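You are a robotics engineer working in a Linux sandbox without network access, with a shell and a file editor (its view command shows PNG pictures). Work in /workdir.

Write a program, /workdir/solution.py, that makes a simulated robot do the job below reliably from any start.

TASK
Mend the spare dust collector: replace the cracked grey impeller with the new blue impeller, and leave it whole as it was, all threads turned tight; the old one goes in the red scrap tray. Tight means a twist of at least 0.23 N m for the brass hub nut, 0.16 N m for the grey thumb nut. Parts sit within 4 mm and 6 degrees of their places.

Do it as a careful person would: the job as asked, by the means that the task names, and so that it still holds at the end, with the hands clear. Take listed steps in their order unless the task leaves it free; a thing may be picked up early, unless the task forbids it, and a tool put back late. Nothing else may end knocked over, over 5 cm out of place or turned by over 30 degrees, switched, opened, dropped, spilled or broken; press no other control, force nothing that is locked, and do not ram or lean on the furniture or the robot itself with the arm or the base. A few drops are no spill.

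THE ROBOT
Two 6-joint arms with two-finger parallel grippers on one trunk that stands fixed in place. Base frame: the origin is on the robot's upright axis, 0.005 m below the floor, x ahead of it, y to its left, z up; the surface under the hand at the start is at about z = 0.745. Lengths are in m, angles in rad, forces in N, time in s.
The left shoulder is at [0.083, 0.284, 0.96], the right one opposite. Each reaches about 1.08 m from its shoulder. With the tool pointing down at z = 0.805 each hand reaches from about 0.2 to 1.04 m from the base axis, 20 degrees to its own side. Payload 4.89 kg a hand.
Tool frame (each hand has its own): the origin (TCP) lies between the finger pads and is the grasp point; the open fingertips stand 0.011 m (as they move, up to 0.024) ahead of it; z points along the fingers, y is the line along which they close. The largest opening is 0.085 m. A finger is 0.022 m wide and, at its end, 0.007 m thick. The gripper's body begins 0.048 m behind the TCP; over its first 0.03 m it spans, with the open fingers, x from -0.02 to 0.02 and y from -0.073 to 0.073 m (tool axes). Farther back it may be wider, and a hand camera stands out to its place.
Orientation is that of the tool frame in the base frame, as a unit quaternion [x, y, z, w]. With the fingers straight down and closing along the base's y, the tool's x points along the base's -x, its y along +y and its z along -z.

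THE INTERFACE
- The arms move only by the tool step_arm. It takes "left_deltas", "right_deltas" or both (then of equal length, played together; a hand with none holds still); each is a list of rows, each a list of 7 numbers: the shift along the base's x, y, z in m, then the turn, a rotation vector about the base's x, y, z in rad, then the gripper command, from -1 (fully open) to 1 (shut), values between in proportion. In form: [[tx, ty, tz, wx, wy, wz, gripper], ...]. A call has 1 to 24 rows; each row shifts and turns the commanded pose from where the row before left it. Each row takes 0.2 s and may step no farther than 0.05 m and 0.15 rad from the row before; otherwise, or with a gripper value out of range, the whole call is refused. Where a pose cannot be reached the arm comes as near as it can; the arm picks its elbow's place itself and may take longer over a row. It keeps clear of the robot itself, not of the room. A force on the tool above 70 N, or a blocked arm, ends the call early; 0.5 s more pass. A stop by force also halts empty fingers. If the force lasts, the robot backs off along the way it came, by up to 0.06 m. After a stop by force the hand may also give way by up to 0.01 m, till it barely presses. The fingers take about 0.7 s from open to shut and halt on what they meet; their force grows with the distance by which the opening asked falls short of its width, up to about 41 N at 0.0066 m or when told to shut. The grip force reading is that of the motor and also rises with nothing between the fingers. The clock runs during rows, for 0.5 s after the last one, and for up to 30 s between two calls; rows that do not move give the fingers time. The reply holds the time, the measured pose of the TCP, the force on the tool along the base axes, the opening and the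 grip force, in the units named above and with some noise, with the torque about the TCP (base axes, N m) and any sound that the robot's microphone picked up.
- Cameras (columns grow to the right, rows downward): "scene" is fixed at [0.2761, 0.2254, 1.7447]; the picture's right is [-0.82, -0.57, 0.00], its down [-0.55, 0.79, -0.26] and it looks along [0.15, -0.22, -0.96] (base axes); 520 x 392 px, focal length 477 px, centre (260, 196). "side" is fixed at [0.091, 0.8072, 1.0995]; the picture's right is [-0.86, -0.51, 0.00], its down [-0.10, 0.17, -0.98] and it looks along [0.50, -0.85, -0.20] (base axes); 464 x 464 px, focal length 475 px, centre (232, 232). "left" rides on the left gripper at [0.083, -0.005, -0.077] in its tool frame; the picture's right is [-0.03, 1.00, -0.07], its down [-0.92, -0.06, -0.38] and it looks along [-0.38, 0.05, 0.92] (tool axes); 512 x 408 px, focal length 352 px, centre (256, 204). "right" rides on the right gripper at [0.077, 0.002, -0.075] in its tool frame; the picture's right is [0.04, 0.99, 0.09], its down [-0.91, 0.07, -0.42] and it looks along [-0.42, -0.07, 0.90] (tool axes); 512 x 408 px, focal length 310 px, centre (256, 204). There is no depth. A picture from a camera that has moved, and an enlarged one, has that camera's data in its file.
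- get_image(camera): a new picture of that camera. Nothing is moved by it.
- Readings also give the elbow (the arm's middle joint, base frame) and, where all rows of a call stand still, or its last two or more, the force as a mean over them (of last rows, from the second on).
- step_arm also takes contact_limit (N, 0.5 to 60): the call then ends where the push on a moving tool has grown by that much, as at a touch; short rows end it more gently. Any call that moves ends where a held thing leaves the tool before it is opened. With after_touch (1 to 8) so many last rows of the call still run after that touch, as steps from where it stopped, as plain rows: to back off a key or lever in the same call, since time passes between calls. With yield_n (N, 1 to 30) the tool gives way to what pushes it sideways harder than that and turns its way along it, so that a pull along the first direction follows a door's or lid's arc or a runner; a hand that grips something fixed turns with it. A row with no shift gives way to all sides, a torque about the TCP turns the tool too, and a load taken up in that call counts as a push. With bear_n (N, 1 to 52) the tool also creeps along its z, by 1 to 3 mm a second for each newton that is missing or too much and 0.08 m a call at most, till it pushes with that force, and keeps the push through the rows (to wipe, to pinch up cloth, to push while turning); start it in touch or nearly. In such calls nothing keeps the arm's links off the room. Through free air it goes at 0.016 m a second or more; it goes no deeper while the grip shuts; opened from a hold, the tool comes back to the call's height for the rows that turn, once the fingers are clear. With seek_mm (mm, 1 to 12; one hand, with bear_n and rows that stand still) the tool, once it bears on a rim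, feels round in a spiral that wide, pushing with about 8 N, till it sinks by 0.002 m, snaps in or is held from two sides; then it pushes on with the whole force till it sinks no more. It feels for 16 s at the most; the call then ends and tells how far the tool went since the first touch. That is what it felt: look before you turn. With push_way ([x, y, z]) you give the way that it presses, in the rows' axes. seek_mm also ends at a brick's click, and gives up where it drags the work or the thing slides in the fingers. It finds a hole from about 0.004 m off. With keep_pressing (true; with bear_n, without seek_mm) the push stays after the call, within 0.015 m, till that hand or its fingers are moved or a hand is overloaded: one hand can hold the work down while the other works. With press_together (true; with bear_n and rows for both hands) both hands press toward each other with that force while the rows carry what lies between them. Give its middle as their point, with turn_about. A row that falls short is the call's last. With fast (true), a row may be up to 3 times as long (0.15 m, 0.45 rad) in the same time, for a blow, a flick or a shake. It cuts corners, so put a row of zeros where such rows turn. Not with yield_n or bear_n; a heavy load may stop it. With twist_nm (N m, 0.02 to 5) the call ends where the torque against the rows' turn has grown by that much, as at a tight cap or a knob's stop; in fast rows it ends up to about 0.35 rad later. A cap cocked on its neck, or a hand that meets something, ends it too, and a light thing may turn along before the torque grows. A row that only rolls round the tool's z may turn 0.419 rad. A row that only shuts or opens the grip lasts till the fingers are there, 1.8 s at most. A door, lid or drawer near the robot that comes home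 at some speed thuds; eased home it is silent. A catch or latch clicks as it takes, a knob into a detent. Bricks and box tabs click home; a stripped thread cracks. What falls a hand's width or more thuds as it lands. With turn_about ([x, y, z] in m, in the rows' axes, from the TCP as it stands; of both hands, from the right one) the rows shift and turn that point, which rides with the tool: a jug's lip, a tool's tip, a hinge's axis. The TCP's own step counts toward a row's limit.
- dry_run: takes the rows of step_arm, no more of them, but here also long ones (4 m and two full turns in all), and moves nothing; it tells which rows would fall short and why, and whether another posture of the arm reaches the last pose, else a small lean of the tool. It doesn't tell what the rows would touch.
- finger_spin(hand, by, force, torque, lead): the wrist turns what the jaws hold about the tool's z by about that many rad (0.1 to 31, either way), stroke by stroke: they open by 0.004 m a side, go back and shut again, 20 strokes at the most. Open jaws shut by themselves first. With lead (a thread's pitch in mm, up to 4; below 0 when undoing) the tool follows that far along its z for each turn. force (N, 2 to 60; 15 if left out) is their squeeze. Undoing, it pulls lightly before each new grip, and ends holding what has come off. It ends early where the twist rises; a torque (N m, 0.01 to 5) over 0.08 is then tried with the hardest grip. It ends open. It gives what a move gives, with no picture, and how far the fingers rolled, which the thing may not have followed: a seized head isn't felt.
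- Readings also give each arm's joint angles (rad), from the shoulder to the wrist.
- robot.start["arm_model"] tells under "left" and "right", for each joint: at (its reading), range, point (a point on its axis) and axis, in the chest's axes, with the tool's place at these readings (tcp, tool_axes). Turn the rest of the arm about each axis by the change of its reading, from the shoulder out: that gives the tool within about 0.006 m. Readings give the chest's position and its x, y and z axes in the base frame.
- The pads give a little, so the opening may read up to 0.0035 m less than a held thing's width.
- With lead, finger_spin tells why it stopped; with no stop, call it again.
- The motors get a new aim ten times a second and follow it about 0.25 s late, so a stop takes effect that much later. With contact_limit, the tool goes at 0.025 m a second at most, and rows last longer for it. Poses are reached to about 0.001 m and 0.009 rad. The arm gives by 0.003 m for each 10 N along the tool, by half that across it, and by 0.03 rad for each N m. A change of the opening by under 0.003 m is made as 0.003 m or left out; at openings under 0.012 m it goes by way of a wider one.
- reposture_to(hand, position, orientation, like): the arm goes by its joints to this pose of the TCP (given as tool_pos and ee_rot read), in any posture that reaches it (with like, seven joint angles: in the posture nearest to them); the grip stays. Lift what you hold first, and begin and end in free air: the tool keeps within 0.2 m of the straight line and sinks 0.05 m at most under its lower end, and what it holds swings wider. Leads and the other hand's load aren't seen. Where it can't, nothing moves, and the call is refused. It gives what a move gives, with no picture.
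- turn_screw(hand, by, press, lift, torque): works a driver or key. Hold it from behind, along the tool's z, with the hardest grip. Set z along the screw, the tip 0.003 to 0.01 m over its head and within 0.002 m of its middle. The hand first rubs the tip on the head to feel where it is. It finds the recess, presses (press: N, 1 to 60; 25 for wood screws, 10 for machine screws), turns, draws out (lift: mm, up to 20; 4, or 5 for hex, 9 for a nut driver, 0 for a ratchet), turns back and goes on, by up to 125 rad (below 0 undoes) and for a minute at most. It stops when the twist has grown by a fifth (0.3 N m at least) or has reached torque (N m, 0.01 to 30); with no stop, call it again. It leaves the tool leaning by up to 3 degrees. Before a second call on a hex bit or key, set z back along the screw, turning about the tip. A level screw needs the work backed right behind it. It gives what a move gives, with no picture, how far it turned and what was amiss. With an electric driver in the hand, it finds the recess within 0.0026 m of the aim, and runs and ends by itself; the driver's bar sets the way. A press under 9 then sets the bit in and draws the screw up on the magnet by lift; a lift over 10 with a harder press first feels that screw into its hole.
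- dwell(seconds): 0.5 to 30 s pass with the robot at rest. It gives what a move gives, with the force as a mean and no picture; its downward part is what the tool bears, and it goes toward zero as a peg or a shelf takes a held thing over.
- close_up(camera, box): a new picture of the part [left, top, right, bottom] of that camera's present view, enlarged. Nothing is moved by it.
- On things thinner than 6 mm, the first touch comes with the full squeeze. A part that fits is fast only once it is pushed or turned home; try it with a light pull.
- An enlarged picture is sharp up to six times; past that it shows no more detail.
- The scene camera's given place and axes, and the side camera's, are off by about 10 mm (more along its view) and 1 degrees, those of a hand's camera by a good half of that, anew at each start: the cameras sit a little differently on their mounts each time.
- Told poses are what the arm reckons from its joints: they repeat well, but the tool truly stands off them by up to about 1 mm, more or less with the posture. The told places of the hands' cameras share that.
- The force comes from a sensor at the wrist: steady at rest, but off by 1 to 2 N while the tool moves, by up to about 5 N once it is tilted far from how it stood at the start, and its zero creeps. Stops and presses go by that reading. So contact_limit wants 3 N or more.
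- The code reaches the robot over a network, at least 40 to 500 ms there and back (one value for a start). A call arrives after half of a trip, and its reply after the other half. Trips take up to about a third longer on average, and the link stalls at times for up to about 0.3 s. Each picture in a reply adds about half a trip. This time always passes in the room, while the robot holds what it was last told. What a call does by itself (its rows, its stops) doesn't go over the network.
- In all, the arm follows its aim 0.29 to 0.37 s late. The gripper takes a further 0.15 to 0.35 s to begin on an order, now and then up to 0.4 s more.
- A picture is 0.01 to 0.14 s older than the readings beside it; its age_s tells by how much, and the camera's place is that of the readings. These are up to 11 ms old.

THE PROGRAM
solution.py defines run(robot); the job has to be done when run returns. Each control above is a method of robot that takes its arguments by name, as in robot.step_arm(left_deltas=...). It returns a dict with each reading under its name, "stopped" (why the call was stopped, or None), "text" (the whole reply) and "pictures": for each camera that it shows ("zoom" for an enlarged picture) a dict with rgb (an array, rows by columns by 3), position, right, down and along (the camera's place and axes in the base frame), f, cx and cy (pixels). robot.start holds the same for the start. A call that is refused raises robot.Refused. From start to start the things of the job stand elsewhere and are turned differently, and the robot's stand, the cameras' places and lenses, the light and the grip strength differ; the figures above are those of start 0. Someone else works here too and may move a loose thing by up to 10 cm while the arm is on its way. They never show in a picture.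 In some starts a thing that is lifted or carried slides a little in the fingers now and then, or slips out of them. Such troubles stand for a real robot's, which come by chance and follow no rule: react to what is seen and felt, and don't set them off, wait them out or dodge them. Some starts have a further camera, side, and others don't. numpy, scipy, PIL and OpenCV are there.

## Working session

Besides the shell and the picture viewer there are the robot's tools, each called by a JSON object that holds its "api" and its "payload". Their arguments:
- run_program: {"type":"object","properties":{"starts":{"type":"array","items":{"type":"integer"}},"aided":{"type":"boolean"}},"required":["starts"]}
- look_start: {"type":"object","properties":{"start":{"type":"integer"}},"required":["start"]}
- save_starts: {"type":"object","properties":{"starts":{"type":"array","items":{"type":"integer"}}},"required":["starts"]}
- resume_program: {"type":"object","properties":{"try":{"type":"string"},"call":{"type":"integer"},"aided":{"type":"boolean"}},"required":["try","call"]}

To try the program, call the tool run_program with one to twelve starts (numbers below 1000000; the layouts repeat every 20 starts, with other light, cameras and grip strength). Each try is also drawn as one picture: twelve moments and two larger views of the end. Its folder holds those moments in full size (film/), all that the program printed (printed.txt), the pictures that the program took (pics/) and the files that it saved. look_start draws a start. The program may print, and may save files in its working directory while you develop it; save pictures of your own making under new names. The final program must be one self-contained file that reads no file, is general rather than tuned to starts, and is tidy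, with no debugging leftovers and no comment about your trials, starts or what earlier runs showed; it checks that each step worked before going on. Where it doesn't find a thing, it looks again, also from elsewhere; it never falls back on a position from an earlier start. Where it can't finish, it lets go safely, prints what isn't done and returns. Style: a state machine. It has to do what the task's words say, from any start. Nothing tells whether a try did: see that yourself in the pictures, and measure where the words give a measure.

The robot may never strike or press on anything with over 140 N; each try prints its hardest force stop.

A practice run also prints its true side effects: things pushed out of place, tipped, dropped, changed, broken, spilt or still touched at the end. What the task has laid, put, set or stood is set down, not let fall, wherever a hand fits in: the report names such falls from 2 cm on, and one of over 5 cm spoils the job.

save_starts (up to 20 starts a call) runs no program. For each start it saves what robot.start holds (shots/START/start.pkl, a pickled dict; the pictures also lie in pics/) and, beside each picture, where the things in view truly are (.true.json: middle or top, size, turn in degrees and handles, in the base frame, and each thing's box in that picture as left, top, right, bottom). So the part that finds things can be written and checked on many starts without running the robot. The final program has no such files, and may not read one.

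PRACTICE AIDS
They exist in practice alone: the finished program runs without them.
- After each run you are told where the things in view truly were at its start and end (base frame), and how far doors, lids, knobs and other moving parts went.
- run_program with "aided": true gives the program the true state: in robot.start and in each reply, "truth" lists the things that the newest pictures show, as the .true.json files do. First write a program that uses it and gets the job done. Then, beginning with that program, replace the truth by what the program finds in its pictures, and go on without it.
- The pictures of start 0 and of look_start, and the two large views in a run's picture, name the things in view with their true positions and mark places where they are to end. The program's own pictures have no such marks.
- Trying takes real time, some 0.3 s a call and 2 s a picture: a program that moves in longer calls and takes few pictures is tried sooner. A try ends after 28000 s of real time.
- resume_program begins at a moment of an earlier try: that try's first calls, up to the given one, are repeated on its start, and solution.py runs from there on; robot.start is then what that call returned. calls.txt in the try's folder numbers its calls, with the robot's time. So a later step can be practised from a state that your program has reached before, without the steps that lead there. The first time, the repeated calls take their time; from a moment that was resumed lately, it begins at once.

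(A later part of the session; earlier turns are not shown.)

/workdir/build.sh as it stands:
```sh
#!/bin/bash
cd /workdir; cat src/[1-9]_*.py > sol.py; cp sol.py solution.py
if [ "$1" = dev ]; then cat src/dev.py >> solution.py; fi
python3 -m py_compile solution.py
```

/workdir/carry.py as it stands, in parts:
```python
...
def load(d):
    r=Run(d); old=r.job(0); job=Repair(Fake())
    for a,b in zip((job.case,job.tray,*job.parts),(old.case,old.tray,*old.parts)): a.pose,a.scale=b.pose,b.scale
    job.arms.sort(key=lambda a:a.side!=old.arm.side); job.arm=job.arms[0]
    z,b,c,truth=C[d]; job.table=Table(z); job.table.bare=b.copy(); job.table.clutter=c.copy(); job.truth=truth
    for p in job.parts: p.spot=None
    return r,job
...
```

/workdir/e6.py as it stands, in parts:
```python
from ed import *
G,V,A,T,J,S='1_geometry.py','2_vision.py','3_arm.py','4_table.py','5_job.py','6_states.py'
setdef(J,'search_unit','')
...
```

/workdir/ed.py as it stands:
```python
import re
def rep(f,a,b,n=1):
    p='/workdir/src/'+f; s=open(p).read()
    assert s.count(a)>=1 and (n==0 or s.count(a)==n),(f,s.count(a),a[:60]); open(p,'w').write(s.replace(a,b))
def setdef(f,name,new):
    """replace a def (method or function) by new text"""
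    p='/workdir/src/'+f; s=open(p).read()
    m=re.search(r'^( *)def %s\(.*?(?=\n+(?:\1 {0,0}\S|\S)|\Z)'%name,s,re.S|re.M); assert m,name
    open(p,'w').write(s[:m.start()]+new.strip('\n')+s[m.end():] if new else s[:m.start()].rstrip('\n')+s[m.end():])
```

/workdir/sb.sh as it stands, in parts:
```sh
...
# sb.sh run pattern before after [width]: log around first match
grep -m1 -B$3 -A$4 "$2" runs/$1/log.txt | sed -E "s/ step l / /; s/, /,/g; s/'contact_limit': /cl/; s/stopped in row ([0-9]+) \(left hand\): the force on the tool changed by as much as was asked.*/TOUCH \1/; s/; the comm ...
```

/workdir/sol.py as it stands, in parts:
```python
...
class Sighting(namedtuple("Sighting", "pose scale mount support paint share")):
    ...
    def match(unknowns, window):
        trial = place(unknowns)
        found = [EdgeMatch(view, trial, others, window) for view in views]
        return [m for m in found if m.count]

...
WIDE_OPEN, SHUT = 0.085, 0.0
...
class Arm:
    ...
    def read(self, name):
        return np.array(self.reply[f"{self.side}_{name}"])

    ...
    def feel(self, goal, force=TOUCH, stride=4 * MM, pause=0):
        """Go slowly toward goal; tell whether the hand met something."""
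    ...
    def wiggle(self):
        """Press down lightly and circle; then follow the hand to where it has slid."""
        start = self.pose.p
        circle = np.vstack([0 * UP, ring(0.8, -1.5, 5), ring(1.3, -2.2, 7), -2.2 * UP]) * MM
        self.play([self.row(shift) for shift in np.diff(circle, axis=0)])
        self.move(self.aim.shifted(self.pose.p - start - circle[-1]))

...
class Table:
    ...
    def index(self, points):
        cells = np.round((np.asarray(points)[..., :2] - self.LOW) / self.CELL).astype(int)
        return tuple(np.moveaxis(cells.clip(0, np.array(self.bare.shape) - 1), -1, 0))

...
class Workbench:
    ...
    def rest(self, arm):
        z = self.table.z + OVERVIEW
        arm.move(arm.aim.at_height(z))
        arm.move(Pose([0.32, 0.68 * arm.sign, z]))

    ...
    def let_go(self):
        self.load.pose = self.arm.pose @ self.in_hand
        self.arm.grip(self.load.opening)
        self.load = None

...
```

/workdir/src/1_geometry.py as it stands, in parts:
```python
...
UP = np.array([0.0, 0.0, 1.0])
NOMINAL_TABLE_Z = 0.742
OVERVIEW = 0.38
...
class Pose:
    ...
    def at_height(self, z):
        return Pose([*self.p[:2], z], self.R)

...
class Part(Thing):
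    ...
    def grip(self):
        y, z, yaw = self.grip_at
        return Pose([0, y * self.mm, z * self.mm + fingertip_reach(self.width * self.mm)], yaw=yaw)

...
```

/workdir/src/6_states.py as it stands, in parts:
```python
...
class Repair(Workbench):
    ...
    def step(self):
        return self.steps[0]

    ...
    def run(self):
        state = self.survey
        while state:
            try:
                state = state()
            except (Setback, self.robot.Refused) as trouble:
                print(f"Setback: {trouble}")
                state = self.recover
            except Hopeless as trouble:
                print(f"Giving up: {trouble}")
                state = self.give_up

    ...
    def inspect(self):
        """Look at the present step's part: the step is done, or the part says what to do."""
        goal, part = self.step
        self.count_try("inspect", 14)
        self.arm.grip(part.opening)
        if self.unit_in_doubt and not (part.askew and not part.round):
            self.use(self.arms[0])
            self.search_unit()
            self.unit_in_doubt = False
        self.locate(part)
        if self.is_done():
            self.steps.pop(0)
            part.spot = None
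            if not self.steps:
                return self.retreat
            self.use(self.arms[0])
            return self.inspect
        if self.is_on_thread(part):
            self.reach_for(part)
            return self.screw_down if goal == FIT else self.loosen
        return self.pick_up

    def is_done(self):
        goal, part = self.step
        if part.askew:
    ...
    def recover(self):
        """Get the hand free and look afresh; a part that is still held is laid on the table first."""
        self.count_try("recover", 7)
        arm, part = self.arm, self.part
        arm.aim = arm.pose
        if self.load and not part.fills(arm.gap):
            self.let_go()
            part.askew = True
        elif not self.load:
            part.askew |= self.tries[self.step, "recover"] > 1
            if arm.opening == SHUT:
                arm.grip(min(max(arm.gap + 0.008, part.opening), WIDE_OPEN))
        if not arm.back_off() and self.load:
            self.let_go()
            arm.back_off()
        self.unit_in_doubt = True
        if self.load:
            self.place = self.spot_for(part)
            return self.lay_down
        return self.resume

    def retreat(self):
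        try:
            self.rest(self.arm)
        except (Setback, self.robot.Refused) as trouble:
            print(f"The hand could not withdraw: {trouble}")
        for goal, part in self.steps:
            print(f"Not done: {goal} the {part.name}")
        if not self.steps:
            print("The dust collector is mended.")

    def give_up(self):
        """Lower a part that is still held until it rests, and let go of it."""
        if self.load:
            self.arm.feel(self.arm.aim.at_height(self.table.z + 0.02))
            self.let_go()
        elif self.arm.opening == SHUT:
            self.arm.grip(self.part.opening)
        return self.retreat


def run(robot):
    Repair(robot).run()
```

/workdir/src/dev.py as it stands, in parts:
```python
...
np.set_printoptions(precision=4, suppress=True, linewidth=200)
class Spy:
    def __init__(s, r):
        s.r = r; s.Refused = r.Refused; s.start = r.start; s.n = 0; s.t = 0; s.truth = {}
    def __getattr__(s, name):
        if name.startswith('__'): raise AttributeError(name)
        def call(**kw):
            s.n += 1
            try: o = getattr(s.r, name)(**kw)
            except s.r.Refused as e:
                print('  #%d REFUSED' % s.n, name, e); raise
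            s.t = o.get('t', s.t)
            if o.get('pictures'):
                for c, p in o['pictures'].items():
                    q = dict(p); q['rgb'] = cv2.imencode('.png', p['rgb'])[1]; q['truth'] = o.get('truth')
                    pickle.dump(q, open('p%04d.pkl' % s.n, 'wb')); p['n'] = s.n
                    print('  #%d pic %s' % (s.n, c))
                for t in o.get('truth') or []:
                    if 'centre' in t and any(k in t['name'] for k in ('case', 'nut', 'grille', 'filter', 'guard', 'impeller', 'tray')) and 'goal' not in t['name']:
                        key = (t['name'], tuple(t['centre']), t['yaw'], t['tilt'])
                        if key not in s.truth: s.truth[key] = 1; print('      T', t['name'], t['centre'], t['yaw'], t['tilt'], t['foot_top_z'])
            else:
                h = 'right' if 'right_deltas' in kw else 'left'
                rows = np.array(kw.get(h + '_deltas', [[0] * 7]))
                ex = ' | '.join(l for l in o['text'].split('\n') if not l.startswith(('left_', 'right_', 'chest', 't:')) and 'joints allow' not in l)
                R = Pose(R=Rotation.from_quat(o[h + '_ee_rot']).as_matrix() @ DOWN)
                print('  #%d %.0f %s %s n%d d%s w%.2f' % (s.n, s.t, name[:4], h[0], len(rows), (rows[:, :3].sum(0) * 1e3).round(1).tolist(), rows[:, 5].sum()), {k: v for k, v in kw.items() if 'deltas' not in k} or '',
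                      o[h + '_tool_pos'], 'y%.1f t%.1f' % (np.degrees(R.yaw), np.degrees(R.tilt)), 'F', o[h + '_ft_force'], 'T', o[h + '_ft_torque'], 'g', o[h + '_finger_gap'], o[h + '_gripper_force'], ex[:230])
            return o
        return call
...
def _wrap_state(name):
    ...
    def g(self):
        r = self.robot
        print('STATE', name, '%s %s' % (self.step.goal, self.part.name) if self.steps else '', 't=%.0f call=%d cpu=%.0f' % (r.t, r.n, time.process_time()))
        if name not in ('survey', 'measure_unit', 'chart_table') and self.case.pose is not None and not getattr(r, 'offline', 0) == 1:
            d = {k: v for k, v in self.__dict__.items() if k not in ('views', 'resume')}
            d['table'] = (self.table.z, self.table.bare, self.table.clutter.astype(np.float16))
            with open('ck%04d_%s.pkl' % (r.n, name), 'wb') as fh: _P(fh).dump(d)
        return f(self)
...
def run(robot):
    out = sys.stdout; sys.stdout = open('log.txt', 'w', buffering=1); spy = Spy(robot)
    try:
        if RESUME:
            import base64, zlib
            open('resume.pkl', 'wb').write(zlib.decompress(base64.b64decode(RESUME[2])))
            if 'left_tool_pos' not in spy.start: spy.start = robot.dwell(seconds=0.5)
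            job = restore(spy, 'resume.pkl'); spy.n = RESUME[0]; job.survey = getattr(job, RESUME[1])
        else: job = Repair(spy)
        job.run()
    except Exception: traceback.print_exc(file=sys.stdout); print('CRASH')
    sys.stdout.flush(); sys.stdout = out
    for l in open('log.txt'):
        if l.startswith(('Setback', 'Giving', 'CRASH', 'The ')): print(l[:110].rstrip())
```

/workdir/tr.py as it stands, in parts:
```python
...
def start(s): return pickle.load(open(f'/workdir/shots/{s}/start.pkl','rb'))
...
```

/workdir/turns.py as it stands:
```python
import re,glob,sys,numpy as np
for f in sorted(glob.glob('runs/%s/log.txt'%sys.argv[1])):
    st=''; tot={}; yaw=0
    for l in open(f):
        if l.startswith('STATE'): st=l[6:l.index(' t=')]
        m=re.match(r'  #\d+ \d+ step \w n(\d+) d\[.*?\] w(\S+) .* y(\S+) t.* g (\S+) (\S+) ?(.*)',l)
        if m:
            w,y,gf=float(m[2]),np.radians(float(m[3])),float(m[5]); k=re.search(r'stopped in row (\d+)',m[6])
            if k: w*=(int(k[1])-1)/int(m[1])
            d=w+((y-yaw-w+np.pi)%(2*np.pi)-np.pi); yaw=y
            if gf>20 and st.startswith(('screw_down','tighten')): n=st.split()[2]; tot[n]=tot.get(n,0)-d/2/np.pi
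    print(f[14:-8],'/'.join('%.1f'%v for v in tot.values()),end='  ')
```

```bash
cd /workdir
for f in runs/01[456]_start*/log.txt; do a=$(grep -m1 "T padded" $f | sed -E 's/.*\[([0-9.]+), ([0-9.]+)\]$/\1 \2/'); b=$(awk '/STATE inspect fit grille/{p=1} p' $f | grep "T padded" | tail -3 | sed -E 's/.*\[([0-9.]+), ([0-9.]+)\]$/\1 \2/' | awk -v a="$a" 'BEGIN{split(a,x," ")} {d=($2-x[2])*1000; if (d<9 && d>-9) printf "%.0f/%.0f ", ($1-x[1])*1000, d}'); echo -n "$(echo $f | sed -E 's/.*start([0-9]+).*/\1/'): $b| "; done; echo; awk '/STATE insert fit grille/{p=1} /STATE inspect fit second/{p=0} p' runs/015_start108/log.txt | sed -E "s/ step l / /; s/, /,/g; s/'contact_limit': /cl/; s/stopped in row ([0-9]+).*/STOP \1/; s/ sc [0-9.]+//; s/ +/ /g" | tail -9 | cut -c1-140; grep TIGHT runs/015_start108/log.txt;  grep "T grey thumb" runs/015_start108/log.txt | (head -2; tail -4) | cut -c7-; grep "T grey thumb" runs/015_start108/log.txt | tail -4 | cut -c7-
```

```text
85: 0/0 0/0 | 88: 0/0 0/0 | 90: 0/0 | 91: 0/0 0/0 | 92: 0/0 0/0 | 93: 0/0 0/0 | 94: 0/0 | 95: | 96: 1/0 0/0 | 97: 0/0 0/0 0/0 | 98: 0/0 0/0 0/0 | 99: 0/0 0/0 0/0 | 100: 0/0 0/0 | 101: | 102: | 103: 0/0 0/0 0/0 | 104: 0/0 0/0 0/0 | 105: | 106: 0/0 | 107: 0/2 0/0 | 108: 0/2 0/2 0/2 | 109: 0/1 0/0 0/0 | 111: 0/0 | 115: 0/0 0/0 | 110: 0/0 0/0 0/0 | 112: 0/1 0/0 | 113: 0/0 0/0 0/0 | 114: 0/0 -1/0 -1/0 | 116: 1/0 0/0 | 117: 0/0 | 118: 0/0 0/0 | 119: 0/0 0/0 0/0 | 121: 0/2 | 122: 0/2 0/0 0/0 | 123: 0/0 0/0 | 125: 0/0 0/0 0/0 | 
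 #551 1242 n19 d[0.0,0.0,-44.0] w0.00 {cl3.0} [0.4193,0.1513,0.8646] y-88.4 t0.3 F [-0.2,-0.3,-0.3] T [0.09,0.05,0.03] g 0.0292 48.4 STOP 18
 #552 1244 n1 d[0.0,0.0,0.0] w0.00 [0.4193,0.1513,0.8646] y-88.4 t0.3 F [0.1,0.1,0.5] T [0.04,0.01,0.01] g 0.0505 0.1 
STATE inspect fit grille t=1244 call=552 cpu=45
 #553 1246 n4 d[0.2,-0.7,119.8] w0.02 [0.4194,0.1506,0.9841] y-87.6 t0.3 F [0.0,0.2,-0.4] T [0.0,0.02,-0.02] g 0.0505 0.0 
 #554 pic left
 T spare dust collector case [0.473,0.153,0.793] -88.0 0 [0.739,0.848]
 T padded grille [0.473,0.153,0.838] -88.0 0 [0.816,0.859]
 fit grille #554 dof3 [0.4735 0.1533 0.818 ] yaw -88.5 tilt 0.2 sup 0.98 paint 1.00 share 0.77 moved [-0. 0.6 -0. ]
 fit grille #554 dof3 [0.4738 0.1527 0.8166] yaw -88.4 tilt 0.0 sup 0.98 paint 1.00 share 0.77 moved [ 0.3 -0.7 0. ]
TIGHT hub nut True 19 28 39 36 31 25
TIGHT second thumb nut False 8 9 5 9 7 8 8 12 12 9 12 12 12 15 18 15 17 24
TIGHT second thumb nut True 23 28 24 26 28
TIGHT first thumb nut True 10 13 12 15 20 22 24 25 27 37 28
T grey thumb nut [0.471, 0.229, 0.844] -87.0 0 [0.838, 0.85]
T grey thumb nut [0.478, 0.076, 0.844] -87.0 0 [0.838, 0.85]
T grey thumb nut [0.476, 0.076, 0.844] 119.0 0 [0.838, 0.85]
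T grey thumb nut [0.471, 0.23, 0.874] -107.0 0 [0.868, 0.881]
T grey thumb nut [0.47, 0.231, 0.845] -143.0 0 [0.839, 0.852]
T grey thumb nut [0.475, 0.077, 0.844] 119.0 0 [0.838, 0.85]
```

```bash
cd /workdir && cat > closef.py <<'EOF'
import re,glob,sys,numpy as np,collections
out=collections.defaultdict(list)
for f in sorted(glob.glob('runs/%s/log.txt'%sys.argv[1])):
    st=''; last=0
    for l in open(f):
        if l.startswith('STATE'): st=l[6:l.index(' t=')]
        m=re.match(r'  #\d+ \d+ step .* F (\[.*?\]) T (\[.*?\]) g (\S+) (\S+) ?(.*)',l)
        if m:
            gf=float(m[4])
            if gf>20 and last<20 and st.startswith('pick_up'): out[st].append((round(np.linalg.norm(eval(m[1]))),round(gf),0)); n=0
            elif gf>20 and st.startswith('pick_up') and 'stopped' in m[5]: a=out[st][-1]; out[st][-1]=(a[0],a[1],a[2]+1)
            last=gf
for k,v in out.items(): print(k[8:],len(v),'median',np.median([a[0] for a in v]),sorted(v)[-4:],'stops',[a for a in v if a[2]])
EOF
python3 closef.py '01[3456]_start*'
```

```text
take off grille 47 median 1.0 [(3, 49, 0), (3, 81, 0), (3, 94, 0), (4, 68, 0)] stops []
take off filter 47 median 1.0 [(2, 54, 0), (2, 77, 0), (2, 81, 0), (2, 85, 0)] stops []
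take off fan guard 49 median 1.0 [(2, 71, 0), (3, 95, 0), (4, 50, 0), (9, 93, 0)] stops [(0, 91, 1)]
scrap cracked impeller 62 median 1.0 [(2, 84, 0), (2, 85, 0), (4, 48, 0), (4, 93, 0)] stops []
fit blue impeller 54 median 1.0 [(2, 81, 0), (2, 89, 0), (3, 45, 0), (3, 51, 0)] stops []
fit hub nut 47 median 1.0 [(2, 76, 0), (2, 80, 0), (2, 81, 0), (2, 85, 0)] stops []
fit fan guard 49 median 1.0 [(2, 96, 0), (4, 45, 0), (5, 55, 0), (5, 92, 0)] stops []
fit filter 44 median 1.0 [(2, 85, 0), (2, 88, 0), (2, 93, 0), (2, 94, 0)] stops []
fit grille 45 median 1.0 [(5, 55, 0), (5, 66, 0), (10, 49, 0), (16, 89, 1)] stops [(2, 81, 1), (2, 56, 4), (1, 85, 1), (16, 89, 1)]
fit second thumb nut 44 median 1.0 [(2, 65, 0), (2, 67, 0), (2, 80, 0), (2, 93, 0)] stops []
fit first thumb nut 42 median 1.0 [(2, 73, 0), (2, 75, 0), (2, 80, 0), (3, 62, 0)] stops []
take off hub nut 1 median 1.0 [(1, 53, 0)] stops []
```

```bash
cd /workdir && python3 - <<'EOF'
from ed import *
rep('1_geometry.py','NOMINAL_TABLE_Z = 0.742','NOMINAL_TABLE_Z = 0.745')
rep('6_states.py','''                    return self.screw_down
                self.let_go()
''','''                    return self.screw_down
                if not part.round:
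                    arm.wiggle()
                self.let_go()
''')
rep('6_states.py','''            except (Setback, self.robot.Refused) as trouble:
                print(f"Setback''','''            except (Setback, self.robot.Refused, ValueError, cv2.error) as trouble:
                print(f"Setback''')
rep('6_states.py','state = self.give_up','state = self.retreat')
rep('6_states.py','''part.askew |= self.tries[self.step, "recover"] > 1''','''part.askew |= self.resume == self.inspect and self.tries[self.step, "recover"] > 1''')
s=open('src/6_states.py').read()
a=s.index('    def retreat(self):'); b=s.index('def run(robot):')
s=s[:a]+'''    def retreat(self):
        """Lower a part that is still held until it rests, let go, and take the hand out of the way."""
        try:
            if self.load:
                self.arm.feel(self.arm.aim.at_height(self.table.z + 0.02))
            if self.arm.opening == SHUT:
                self.arm.grip(self.part.opening)
            self.rest(self.arm)
        except (Setback, self.robot.Refused) as trouble:
            print(f"The hand could not withdraw: {trouble}")
        return self.report

    def report(self):
        for goal, part in dict.fromkeys(self.steps):
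            print(f"Not done: {goal} the {part.name}")
        if not self.steps:
            print("The dust collector is mended.")


'''+s[b:]
open('src/6_states.py','w').write(s)
rep('dev.py','''            s.n += 1
            try: o = getattr(s.r, name)(**kw)
''','''            s.n += 1
            try:
                key = s.job.steps and (s.job.step.goal, s.job.part.name) if s.__dict__.get('job') else None
                hk = [k for k in kw if 'deltas' in k]
                cut = None
                if INJECT and hk and len(kw) == 1 and s.job.load and s.plan.get(key, 9) < 9 and s.state in ('lay_down', 'line_up', 'scrap'):
                    rows = np.array(kw[hk[0]]); run_ = np.linalg.norm(rows[:, :3], axis=1).cumsum()
                    if run_[-1] > s.plan[key] or (run_[-1] > .08 and np.abs(rows[:, :2]).sum() > .08):
                        cut = min(int(np.searchsorted(run_, s.plan[key])), len(rows) - 1); s.plan[key] = 9
                    else: s.plan[key] -= run_[-1]
                if cut is not None:
                    rows = rows[:cut + 1]; rows[max(cut - 1, 0):, 6] = 1 - 2 * (s.job.load.opening) / WIDE_OPEN
                    s.r.step_arm(**{hk[0]: rows.tolist() + 4 * [[0] * 6 + [rows[-1, 6]]]})
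                    o = dict(s.r.step_arm(**{hk[0]: [[0] * 6 + [1]]})); o['stopped'] = 'INJECTED DROP %s %s' % key
                else: o = getattr(s.r, name)(**kw)
''')
rep('dev.py','s.truth = {}\n','''s.truth = {}; s.state = ''
        rng = np.random.default_rng(int(r.start['pictures']['scene']['rgb'].sum()) if 'scene' in r.start.get('pictures', {}) else 0)
        s.plan = {(g, p): rng.uniform(0.03, 0.33) for g in ('take off', 'scrap', 'fit') for p in ('first thumb nut', 'second thumb nut', 'grille', 'filter', 'fan guard', 'hub nut', 'cracked impeller', 'blue impeller') if rng.random() < INJECT.get(p, INJECT.get('', 0))}
''')
rep('dev.py','class Spy:','INJECT = {"": 0.33}\nclass Spy:')
rep('dev.py','        r = self.robot\n','        r = self.robot; r.state = name\n')
rep('dev.py','        job.run()','        spy.job = job; job.run()')
rep('dev.py',"print(l[:110].rstrip())","print(l.replace('Setback: the left arm was stopped: ', '').replace('Setback: the ', '')[:80].rstrip())")
EOF
./build.sh dev; python3 -c "import solution"
```

```text
(no output)
```

{"api": "run_program", "payload": {"starts": [124,126,127,128,129,130,131,132,133,134,135,136], "aided": true}}

```text
start 124: the program ran to its end; ended at 1105 s after 671 calls; force stops 2, the hardest at 70 N; side effects: none; picture: runs/017_start124/film.png
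truly, at the start (base frame, m): spare dust collector case middle [0.561, 0.111, 0.784], turned -45.0 degrees; blue impeller middle [0.438, -0.217, 0.741], turned -104.0 degrees; fan guard middle [0.561, 0.111, 0.805], turned -45.0 degrees; pleated filter cassette middle [0.561, 0.111, 0.816], turned -45.0 degrees; padded grille middle [0.561, 0.111, 0.827], turned -45.0 degrees; grey thumb nut middle [0.508, 0.165, 0.834], turned -45.0 degrees; grey thumb nut middle [0.614, 0.057, 0.834], turned -45.0 degrees; red scrap tray top [0.618, -0.194, 0.735], turned 96.0 degrees; red scrap tray middle [0.618, -0.194, 0.746], turned -84.0 degrees; small spray bottle middle [0.728, -0.425, 0.843], turned 178.0 degrees
truly, at the end (base frame, m): spare dust collector case middle [0.559, 0.111, 0.784], turned -45.0 degrees; blue impeller middle [0.558, 0.109, 0.764], turned -117.0 degrees; fan guard middle [0.74, 0.309, 0.737], turned -45.0 degrees; pleated filter cassette middle [0.439, -0.01, 0.739], turned -46.0 degrees; padded grille middle [0.46, 0.299, 0.751], turned -45.0 degrees; brass hub nut middle [0.455, 0.162, 0.736], turned -20.0 degrees; grey thumb nut middle [0.68, -0.011, 0.737], turned -80.0 degrees; grey thumb nut middle [0.369, 0.11, 0.737], turned -96.0 degrees; cracked grey impeller middle [0.619, -0.196, 0.745], turned -66.0 degrees; red scrap tray top [0.618, -0.194, 0.735], turned 96.0 degrees
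first thumb nut does not come loose
INJECTED DROP take off hub nut
hand met something on its way down
hand met something on its way down
hand met something on its way down
hand met something on its way down
hand met something on its way down
hand met something on its way down
hand met something on its way down
hand met something on its way down
Giving up: too many tries to fit the hub nut

start 126: the program ran to its end; ended at 1680 s after 1048 calls; force stops 0; side effects: none; picture: runs/017_start126/film.png
truly, at the start (base frame, m): spare dust collector case middle [0.498, 0.276, 0.786], turned -70.0 degrees; blue impeller middle [0.533, 0.042, 0.744], turned 143.0 degrees; fan guard middle [0.498, 0.276, 0.806], turned -70.0 degrees; pleated filter cassette middle [0.498, 0.276, 0.817], turned -70.0 degrees; padded grille middle [0.498, 0.276, 0.828], turned -70.0 degrees; grey thumb nut middle [0.472, 0.346, 0.835], turned -70.0 degrees; grey thumb nut middle [0.523, 0.206, 0.835], turned -70.0 degrees; red scrap tray top [0.544, -0.192, 0.737], turned 94.0 degrees; leaflet middle [0.834, 0.1, 0.86], turned -86.0 degrees; red scrap tray middle [0.544, -0.192, 0.748], turned -86.0 degrees
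truly, at the end (base frame, m): spare dust collector case middle [0.497, 0.274, 0.786], turned -69.0 degrees; blue impeller middle [0.494, 0.276, 0.766], turned 146.0 degrees; fan guard middle [0.497, 0.274, 0.806], turned -69.0 degrees; pleated filter cassette middle [0.496, 0.274, 0.817], turned -69.0 degrees; padded grille middle [0.498, 0.274, 0.828], turned -70.0 degrees; grey thumb nut middle [0.47, 0.344, 0.835], turned 33.0 degrees; grey thumb nut middle [0.523, 0.205, 0.835], turned 42.0 degrees; cracked grey impeller middle [0.544, -0.194, 0.747], turned -69.0 degrees; red scrap tray top [0.544, -0.192, 0.737], turned 94.0 degrees; small spray bottle middle [0.503, -0.48, 0.845], turned 169.0 degrees
INJECTED DROP take off fan guard
INJECTED DROP take off hub nut
hub nut does not turn freely
stopped in row 3 (left hand): the held thing left the tool; the commanded pose i
stopped in row 3 (left hand): the held thing left the tool; the commanded pose i
stopped in row 1 (left hand): the held thing left the tool; the commanded pose i
INJECTED DROP fit grille
INJECTED DROP fit second thumb nut
INJECTED DROP fit first thumb nut
The dust collector is mended.

start 127: the program ran to its end; ended at 945 s after 527 calls; force stops 0; side effects: none; picture: runs/017_start127/film.png
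truly, at the start (base frame, m): spare dust collector case middle [0.603, 0.147, 0.799], turned -125.0 degrees; blue impeller middle [0.486, -0.26, 0.754], turned 10.0 degrees; fan guard middle [0.603, 0.147, 0.82], turned -125.0 degrees; pleated filter cassette middle [0.603, 0.147, 0.831], turned -125.0 degrees; padded grille middle [0.603, 0.147, 0.843], turned -125.0 degrees; grey thumb nut middle [0.648, 0.21, 0.85], turned -125.0 degrees; grey thumb nut middle [0.559, 0.083, 0.85], turned -125.0 degrees; red scrap tray top [0.669, -0.241, 0.748], turned 80.0 degrees
truly, at the end (base frame, m): spare dust collector case middle [0.602, 0.146, 0.799], turned -125.0 degrees; blue impeller middle [0.486, -0.26, 0.754], turned 10.0 degrees; fan guard middle [0.509, 0.357, 0.75], turned -126.0 degrees; pleated filter cassette middle [0.621, 0.531, 0.752], turned -125.0 degrees; padded grille middle [0.731, 0.331, 0.764], turned -125.0 degrees; brass hub nut middle [0.534, 0.148, 0.761], turned -125.0 degrees; grey thumb nut middle [0.46, 0.21, 0.75], turned 178.0 degrees; grey thumb nut middle [0.409, 0.15, 0.75], turned -166.0 degrees; cracked grey impeller middle [0.599, 0.145, 0.778], turned -153.0 degrees; red scrap tray top [0.669, -0.241, 0.748], turned 80.0 degrees
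rows must be a list of 1 to 24 entries
INJECTED DROP take off fan guard
INJECTED DROP take off hub nut
fingers met something above the hub nut
hand met something on its way down
fingers met something above the hub nut
fingers met something above the hub nut
fingers met something above the hub nut
hand met something on its way down
fingers met something above the hub nut
Giving up: too many tries to take off the hub nut

start 128: the program ran to its end; ended at 2041 s after 1057 calls; force stops 0; side effects: none; picture: runs/017_start128/film.png
truly, at the start (base frame, m): spare dust collector case middle [0.474, 0.152, 0.793], turned -87.0 degrees; blue impeller middle [0.5, -0.027, 0.75], turned 104.0 degrees; fan guard middle [0.474, 0.152, 0.814], turned -87.0 degrees; pleated filter cassette middle [0.474, 0.152, 0.825], turned -87.0 degrees; padded grille middle [0.474, 0.152, 0.837], turned -87.0 degrees; grey thumb nut middle [0.471, 0.229, 0.844], turned -87.0 degrees; grey thumb nut middle [0.478, 0.076, 0.844], turned -87.0 degrees; red scrap tray top [0.481, -0.298, 0.743], turned 112.0 degrees; small spray bottle middle [0.553, 0.43, 0.851], turned -94.0 degrees; hand gel pump bottle middle [0.698, 0.293, 0.841], turned -117.0 degrees; leaflet middle [0.787, -0.084, 0.872], turned -84.0 degrees; red scrap tray middle [0.481, -0.298, 0.753], turned -68.0 degrees
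truly, at the end (base frame, m): spare dust collector case middle [0.472, 0.153, 0.793], turned -87.0 degrees; blue impeller middle [0.474, 0.155, 0.773], turned 57.0 degrees; fan guard middle [0.473, 0.154, 0.814], turned -87.0 degrees; pleated filter cassette middle [0.473, 0.154, 0.825], turned -87.0 degrees; padded grille middle [0.473, 0.153, 0.837], turned -87.0 degrees; grey thumb nut middle [0.364, 0.194, 0.745], turned 54.0 degrees; grey thumb nut middle [0.476, 0.076, 0.844], turned -50.0 degrees; cracked grey impeller middle [0.479, -0.301, 0.754], turned -123.0 degrees; red scrap tray top [0.481, -0.298, 0.743], turned 112.0 degrees
INJECTED DROP take off first thumb nut
INJECTED DROP take off second thumb nut
INJECTED DROP take off grille
rows must be a list of 1 to 24 entries
blue impeller is no longer where it was
stopped in row 3 (left hand): the held thing left the tool; the commanded pose i
INJECTED DROP fit grille
INJECTED DROP fit second thumb nut
INJECTED DROP fit first thumb nut
fingers met something above the first thumb nut
fingers met something above the first thumb nut
fingers met something above the first thumb nut
fingers met something above the first thumb nut
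fingers met something above the first thumb nut
fingers met something above the first thumb nut
fingers met something above the first thumb nut
Giving up: too many tries to fit the first thumb nut

start 129: the program ran to its end; ended at 1072 s after 537 calls; force stops 0; side effects: none; picture: runs/017_start129/film.png
truly, at the start (base frame, m): spare dust collector case middle [0.424, 0.166, 0.786], turned -71.0 degrees; blue impeller middle [0.377, -0.069, 0.743], turned -142.0 degrees; fan guard middle [0.424, 0.166, 0.807], turned -71.0 degrees; pleated filter cassette middle [0.424, 0.166, 0.818], turned -71.0 degrees; padded grille middle [0.424, 0.166, 0.829], turned -71.0 degrees; grey thumb nut middle [0.4, 0.237, 0.836], turned -71.0 degrees; grey thumb nut middle [0.448, 0.094, 0.836], turned -71.0 degrees; red scrap tray top [0.564, -0.205, 0.736], turned 102.0 degrees; bag of cotton pads middle [0.658, 0.538, 0.832], turned 173.0 degrees; red scrap tray middle [0.564, -0.205, 0.747], turned -78.0 degrees; leaflet middle [0.779, 0.159, 0.863], turned -70.0 degrees
truly, at the end (base frame, m): spare dust collector case middle [0.424, 0.166, 0.786], turned -71.0 degrees; blue impeller middle [0.377, -0.069, 0.743], turned -142.0 degrees; fan guard middle [0.55, 0.0, 0.739], turned -71.0 degrees; pleated filter cassette middle [0.37, 0.56, 0.741], turned -72.0 degrees; padded grille middle [0.42, 0.38, 0.753], turned -72.0 degrees; brass hub nut middle [0.465, 0.224, 0.75], turned 35.0 degrees; grey thumb nut middle [0.312, 0.05, 0.739], turned -30.0 degrees; grey thumb nut middle [0.299, 0.111, 0.739], turned -27.0 degrees; cracked grey impeller middle [0.426, 0.164, 0.766], turned -46.0 degrees; red scrap tray top [0.564, -0.205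, 0.736], turned 102.0 degrees
INJECTED DROP take off first thumb nut
INJECTED DROP take off filter
INJECTED DROP take off fan guard
INJECTED DROP take off hub nut
hand met something on its way down
hand met something on its way down
hand met something on its way down
hand met something on its way down
hand met something on its way down
hand met something on its way down
hand met something on its way down
Giving up: too many tries to take off the hub nut

start 130: the program ran to its end; ended at 1640 s after 985 calls; force stops 0; side effects: none; picture: runs/017_start130/film.png
truly, at the start (base frame, m): spare dust collector case middle [0.517, 0.214, 0.802], turned -143.0 degrees; blue impeller middle [0.348, -0.059, 0.76], turned -166.0 degrees; fan guard middle [0.517, 0.214, 0.822], turned -143.0 degrees; pleated filter cassette middle [0.517, 0.214, 0.833], turned -143.0 degrees; padded grille middle [0.517, 0.214, 0.844], turned -143.0 degrees; grey thumb nut middle [0.576, 0.259, 0.851], turned -143.0 degrees; grey thumb nut middle [0.457, 0.17, 0.851], turned -143.0 degrees; red scrap tray top [0.56, -0.147, 0.754], turned 43.0 degrees; hand gel pump bottle middle [0.553, 0.476, 0.852], turned -97.0 degrees; bag of cotton pads middle [0.632, 0.622, 0.849], turned -102.0 degrees; dusting brush middle [0.74, 0.529, 0.81], turned 141.0 degrees; red scrap tray middle [0.56, -0.147, 0.765], turned -137.0 degrees; leaflet middle [0.758, 0.182, 0.882], turned -95.0 degrees
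truly, at the end (base frame, m): spare dust collector case middle [0.514, 0.215, 0.802], turned -145.0 degrees; blue impeller middle [0.512, 0.216, 0.783], turned 142.0 degrees; fan guard middle [0.515, 0.214, 0.822], turned -145.0 degrees; pleated filter cassette middle [0.514, 0.215, 0.833], turned -145.0 degrees; padded grille middle [0.515, 0.214, 0.844], turned -145.0 degrees; grey thumb nut middle [0.575, 0.257, 0.851], turned -172.0 degrees; grey thumb nut middle [0.453, 0.172, 0.851], turned 34.0 degrees; cracked grey impeller middle [0.558, -0.15, 0.764], turned -101.0 degrees; red scrap tray top [0.56, -0.147, 0.754], turned 43.0 degrees; hand gel pump bottle middle [0.553, 0.476, 0.852], turned -97.0 degrees
INJECTED DROP take off first thumb nut
INJECTED DROP take off filter
INJECTED DROP take off fan guard
blue impeller is no longer where it was
INJECTED DROP fit blue impeller
INJECTED DROP fit second thumb nut
The dust collector is mended.

start 131: the program ran to its end; ended at 1564 s after 907 calls; force stops 0; side effects: none; picture: runs/017_start131/film.png
truly, at the start (base frame, m): spare dust collector case middle [0.459, 0.318, 0.799], turned -35.0 degrees; blue impeller middle [0.41, 0.052, 0.755], turned -50.0 degrees; fan guard middle [0.459, 0.318, 0.82], turned -35.0 degrees; pleated filter cassette middle [0.459, 0.318, 0.831], turned -35.0 degrees; padded grille middle [0.459, 0.318, 0.843], turned -35.0 degrees; grey thumb nut middle [0.396, 0.363, 0.85], turned -35.0 degrees; grey thumb nut middle [0.523, 0.273, 0.85], turned -35.0 degrees; red scrap tray top [0.506, -0.146, 0.747], turned 119.0 degrees; leaflet middle [0.724, 0.006, 0.867], turned -88.0 degrees; small spray bottle middle [0.471, 0.629, 0.856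], turned 58.0 degrees; red scrap tray middle [0.506, -0.146, 0.758], turned -61.0 degrees
truly, at the end (base frame, m): spare dust collector case middle [0.458, 0.318, 0.799], turned -35.0 degrees; blue impeller middle [0.461, 0.316, 0.778], turned -36.0 degrees; fan guard middle [0.458, 0.318, 0.82], turned -35.0 degrees; pleated filter cassette middle [0.458, 0.319, 0.831], turned -35.0 degrees; padded grille middle [0.458, 0.32, 0.843], turned -35.0 degrees; grey thumb nut middle [0.395, 0.363, 0.85], turned 27.0 degrees; grey thumb nut middle [0.522, 0.273, 0.85], turned 29.0 degrees; cracked grey impeller middle [0.508, -0.149, 0.758], turned -44.0 degrees; red scrap tray top [0.506, -0.146, 0.747], turned 119.0 degrees; small spray bottle middle [0.471, 0.629, 0.856], turned 58.0 degrees
INJECTED DROP take off fan guard
fingers met something above the fan guard
fingers met something above the fan guard
fingers met something above the fan guard
fingers did not close on the fan guard
blue impeller is no longer where it was
INJECTED DROP fit grille
INJECTED DROP fit second thumb nut
INJECTED DROP fit first thumb nut
The dust collector is mended.

start 132: the program ran to its end; ended at 1103 s after 604 calls; force stops 0; side effects: none; picture: runs/017_start132/film.png
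truly, at the start (base frame, m): spare dust collector case middle [0.538, 0.224, 0.795], turned -90.0 degrees; blue impeller middle [0.424, 0.043, 0.753], turned 107.0 degrees; fan guard middle [0.538, 0.224, 0.815], turned -90.0 degrees; pleated filter cassette middle [0.538, 0.224, 0.825], turned -90.0 degrees; padded grille middle [0.538, 0.224, 0.836], turned -90.0 degrees; grey thumb nut middle [0.538, 0.297, 0.843], turned -90.0 degrees; grey thumb nut middle [0.537, 0.151, 0.843], turned -90.0 degrees; red scrap tray top [0.387, -0.156, 0.747], turned 94.0 degrees; polish remover bottle middle [0.7, 0.512, 0.811], turned 164.0 degrees; red scrap tray middle [0.387, -0.156, 0.758], turned -86.0 degrees; leaflet middle [0.805, 0.111, 0.87], turned -103.0 degrees
truly, at the end (base frame, m): spare dust collector case middle [0.537, 0.224, 0.795], turned -90.0 degrees; blue impeller middle [0.54, 0.225, 0.776], turned 38.0 degrees; fan guard middle [0.591, -0.191, 0.749], turned -90.0 degrees; pleated filter cassette middle [0.552, 0.06, 0.751], turned -82.0 degrees; padded grille middle [0.541, 0.441, 0.762], turned -90.0 degrees; brass hub nut middle [0.489, 0.2, 0.76], turned -34.0 degrees; grey thumb nut middle [0.39, 0.219, 0.749], turned -92.0 degrees; grey thumb nut middle [0.389, 0.291, 0.749], turned -75.0 degrees; cracked grey impeller middle [0.389, -0.159, 0.757], turned -69.0 degrees; red scrap tray top [0.387, -0.156, 0.747], turned 94.0 degrees
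INJECTED DROP take off filter
fingers did not close on the blue impeller
INJECTED DROP fit hub nut
fingers met something above the hub nut
fingers met something above the hub nut
fingers met something above the hub nut
fingers met something above the hub nut
fingers met something above the hub nut
fingers met something above the hub nut
fingers met something above the hub nut
Giving up: too many tries to fit the hub nut

start 133: the program ran to its end; ended at 1152 s after 688 calls; force stops 0; side effects: dc hub nut was dropped, not set down; picture: runs/017_start133/film.png
truly, at the start (base frame, m): spare dust collector case middle [0.546, 0.069, 0.802], turned -70.0 degrees; blue impeller middle [0.366, 0.079, 0.758], turned -170.0 degrees; fan guard middle [0.546, 0.069, 0.823], turned -70.0 degrees; pleated filter cassette middle [0.546, 0.069, 0.834], turned -70.0 degrees; padded grille middle [0.546, 0.069, 0.846], turned -70.0 degrees; grey thumb nut middle [0.52, 0.141, 0.853], turned -70.0 degrees; grey thumb nut middle [0.572, -0.004, 0.853], turned -70.0 degrees; red scrap tray top [0.493, -0.142, 0.751], turned 99.0 degrees; polish remover bottle middle [0.581, 0.276, 0.816], turned -72.0 degrees; red scrap tray middle [0.493, -0.142, 0.762], turned -81.0 degrees; leaflet middle [0.795, 0.136, 0.88], turned -83.0 degrees
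truly, at the end (base frame, m): spare dust collector case middle [0.545, 0.066, 0.802], turned -71.0 degrees; blue impeller middle [0.543, 0.068, 0.782], turned 145.0 degrees; fan guard middle [0.6, 0.5, 0.754], turned -70.0 degrees; pleated filter cassette middle [0.69, -0.2, 0.756], turned -70.0 degrees; padded grille middle [0.408, 0.292, 0.768], turned -72.0 degrees; brass hub nut middle [0.545, -0.101, 0.757], turned 60.0 degrees; grey thumb nut middle [0.36, -0.04, 0.754], turned -34.0 degrees; grey thumb nut middle [0.35, -0.111, 0.754], turned -23.0 degrees; cracked grey impeller middle [0.484, -0.133, 0.762], turned -80.0 degrees; red scrap tray top [0.486, -0.135, 0.751], turned 94.0 degrees
INJECTED DROP take off fan guard
INJECTED DROP take off hub nut
INJECTED DROP scrap cracked impeller
INJECTED DROP fit blue impeller
INJECTED DROP fit hub nut
fingers did not close on the hub nut
hand met something on its way down
fingers did not close on the hub nut
hand met something on its way down
hand met something on its way down
hand met something on its way down
hand met something on its way down
Giving up: too many tries to fit the hub nut

start 134: the program ran to its end; ended at 1540 s after 919 calls; force stops 0; side effects: none; picture: runs/017_start134/film.png
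truly, at the start (base frame, m): spare dust collector case middle [0.547, 0.186, 0.791], turned -108.0 degrees; blue impeller middle [0.421, 0.019, 0.75], turned 178.0 degrees; fan guard middle [0.547, 0.186, 0.81], turned -108.0 degrees; pleated filter cassette middle [0.547, 0.186, 0.821], turned -108.0 degrees; padded grille middle [0.547, 0.186, 0.832], turned -108.0 degrees; grey thumb nut middle [0.57, 0.255, 0.839], turned -108.0 degrees; grey thumb nut middle [0.524, 0.118, 0.839], turned -108.0 degrees; red scrap tray top [0.471, -0.161, 0.743], turned 61.0 degrees; red scrap tray middle [0.471, -0.161, 0.753], turned -119.0 degrees; dusting brush middle [0.83, 0.463, 0.8], turned 76.0 degrees
truly, at the end (base frame, m): spare dust collector case middle [0.547, 0.185, 0.791], turned -109.0 degrees; blue impeller middle [0.547, 0.188, 0.772], turned 107.0 degrees; fan guard middle [0.547, 0.185, 0.81], turned -109.0 degrees; pleated filter cassette middle [0.547, 0.186, 0.821], turned -109.0 degrees; padded grille middle [0.548, 0.186, 0.832], turned -109.0 degrees; grey thumb nut middle [0.57, 0.254, 0.839], turned -104.0 degrees; grey thumb nut middle [0.524, 0.117, 0.839], turned 114.0 degrees; cracked grey impeller middle [0.471, -0.164, 0.753], turned -83.0 degrees; red scrap tray top [0.471, -0.161, 0.743], turned 61.0 degrees
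INJECTED DROP take off grille
INJECTED DROP take off fan guard
INJECTED DROP fit hub nut
INJECTED DROP fit fan guard
INJECTED DROP fit second thumb nut
INJECTED DROP fit first thumb nut
The dust collector is mended.

start 135: the program ran to its end; ended at 1288 s after 729 calls; force stops 0; side effects: none; picture: runs/017_start135/film.png
truly, at the start (base frame, m): spare dust collector case middle [0.833, 0.166, 0.791], turned -158.0 degrees; blue impeller middle [0.745, -0.154, 0.747], turned 53.0 degrees; fan guard middle [0.833, 0.166, 0.812], turned -158.0 degrees; pleated filter cassette middle [0.833, 0.166, 0.823], turned -158.0 degrees; padded grille middle [0.833, 0.166, 0.834], turned -158.0 degrees; grey thumb nut middle [0.904, 0.196, 0.842], turned -158.0 degrees; grey thumb nut middle [0.762, 0.137, 0.842], turned -158.0 degrees; red scrap tray top [0.903, -0.158, 0.741], turned 90.0 degrees
truly, at the end (base frame, m): 
INJECTED DROP take off first thumb nut
INJECTED DROP take off second thumb nut
INJECTED DROP take off filter
INJECTED DROP fit filter
hand met something on its way down
hand met something on its way down
hand met something on its way down
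hand met something on its way down
hand met something on its way down
hand met something on its way down
hand met something on its way down
Giving up: too many tries to fit the filter

start 136: the program ran to its end; ended at 1546 s after 902 calls; force stops 0; side effects: none; picture: runs/017_start136/film.png
truly, at the start (base frame, m): spare dust collector case middle [0.542, 0.013, 0.792], turned -82.0 degrees; blue impeller middle [0.359, -0.132, 0.748], turned -111.0 degrees; fan guard middle [0.542, 0.013, 0.813], turned -82.0 degrees; pleated filter cassette middle [0.542, 0.013, 0.824], turned -82.0 degrees; padded grille middle [0.542, 0.013, 0.836], turned -82.0 degrees; grey thumb nut middle [0.531, 0.09, 0.843], turned -82.0 degrees; grey thumb nut middle [0.552, -0.063, 0.843], turned -82.0 degrees; red scrap tray top [0.551, -0.28, 0.741], turned 97.0 degrees; red scrap tray middle [0.551, -0.28, 0.751], turned -83.0 degrees; leaflet middle [0.797, -0.138, 0.88], turned -89.0 degrees; bag of cotton pads middle [0.707, -0.548, 0.837], turned 69.0 degrees; bag of cotton pads middle [0.843, 0.285, 0.837], turned -85.0 degrees
truly, at the end (base frame, m): spare dust collector case middle [0.541, 0.014, 0.792], turned -83.0 degrees; blue impeller middle [0.538, 0.012, 0.772], turned -155.0 degrees; fan guard middle [0.542, 0.013, 0.813], turned -82.0 degrees; pleated filter cassette middle [0.542, 0.013, 0.824], turned -83.0 degrees; padded grille middle [0.541, 0.014, 0.836], turned -83.0 degrees; grey thumb nut middle [0.531, 0.09, 0.843], turned -63.0 degrees; grey thumb nut middle [0.551, -0.063, 0.843], turned -91.0 degrees; cracked grey impeller middle [0.553, -0.283, 0.752], turned -65.0 degrees; red scrap tray top [0.551, -0.28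, 0.741], turned 97.0 degrees
INJECTED DROP take off first thumb nut
INJECTED DROP take off second thumb nut
INJECTED DROP take off hub nut
INJECTED DROP fit blue impeller
INJECTED DROP fit filter
second thumb nut is no longer where it was
The dust collector is mended.
```

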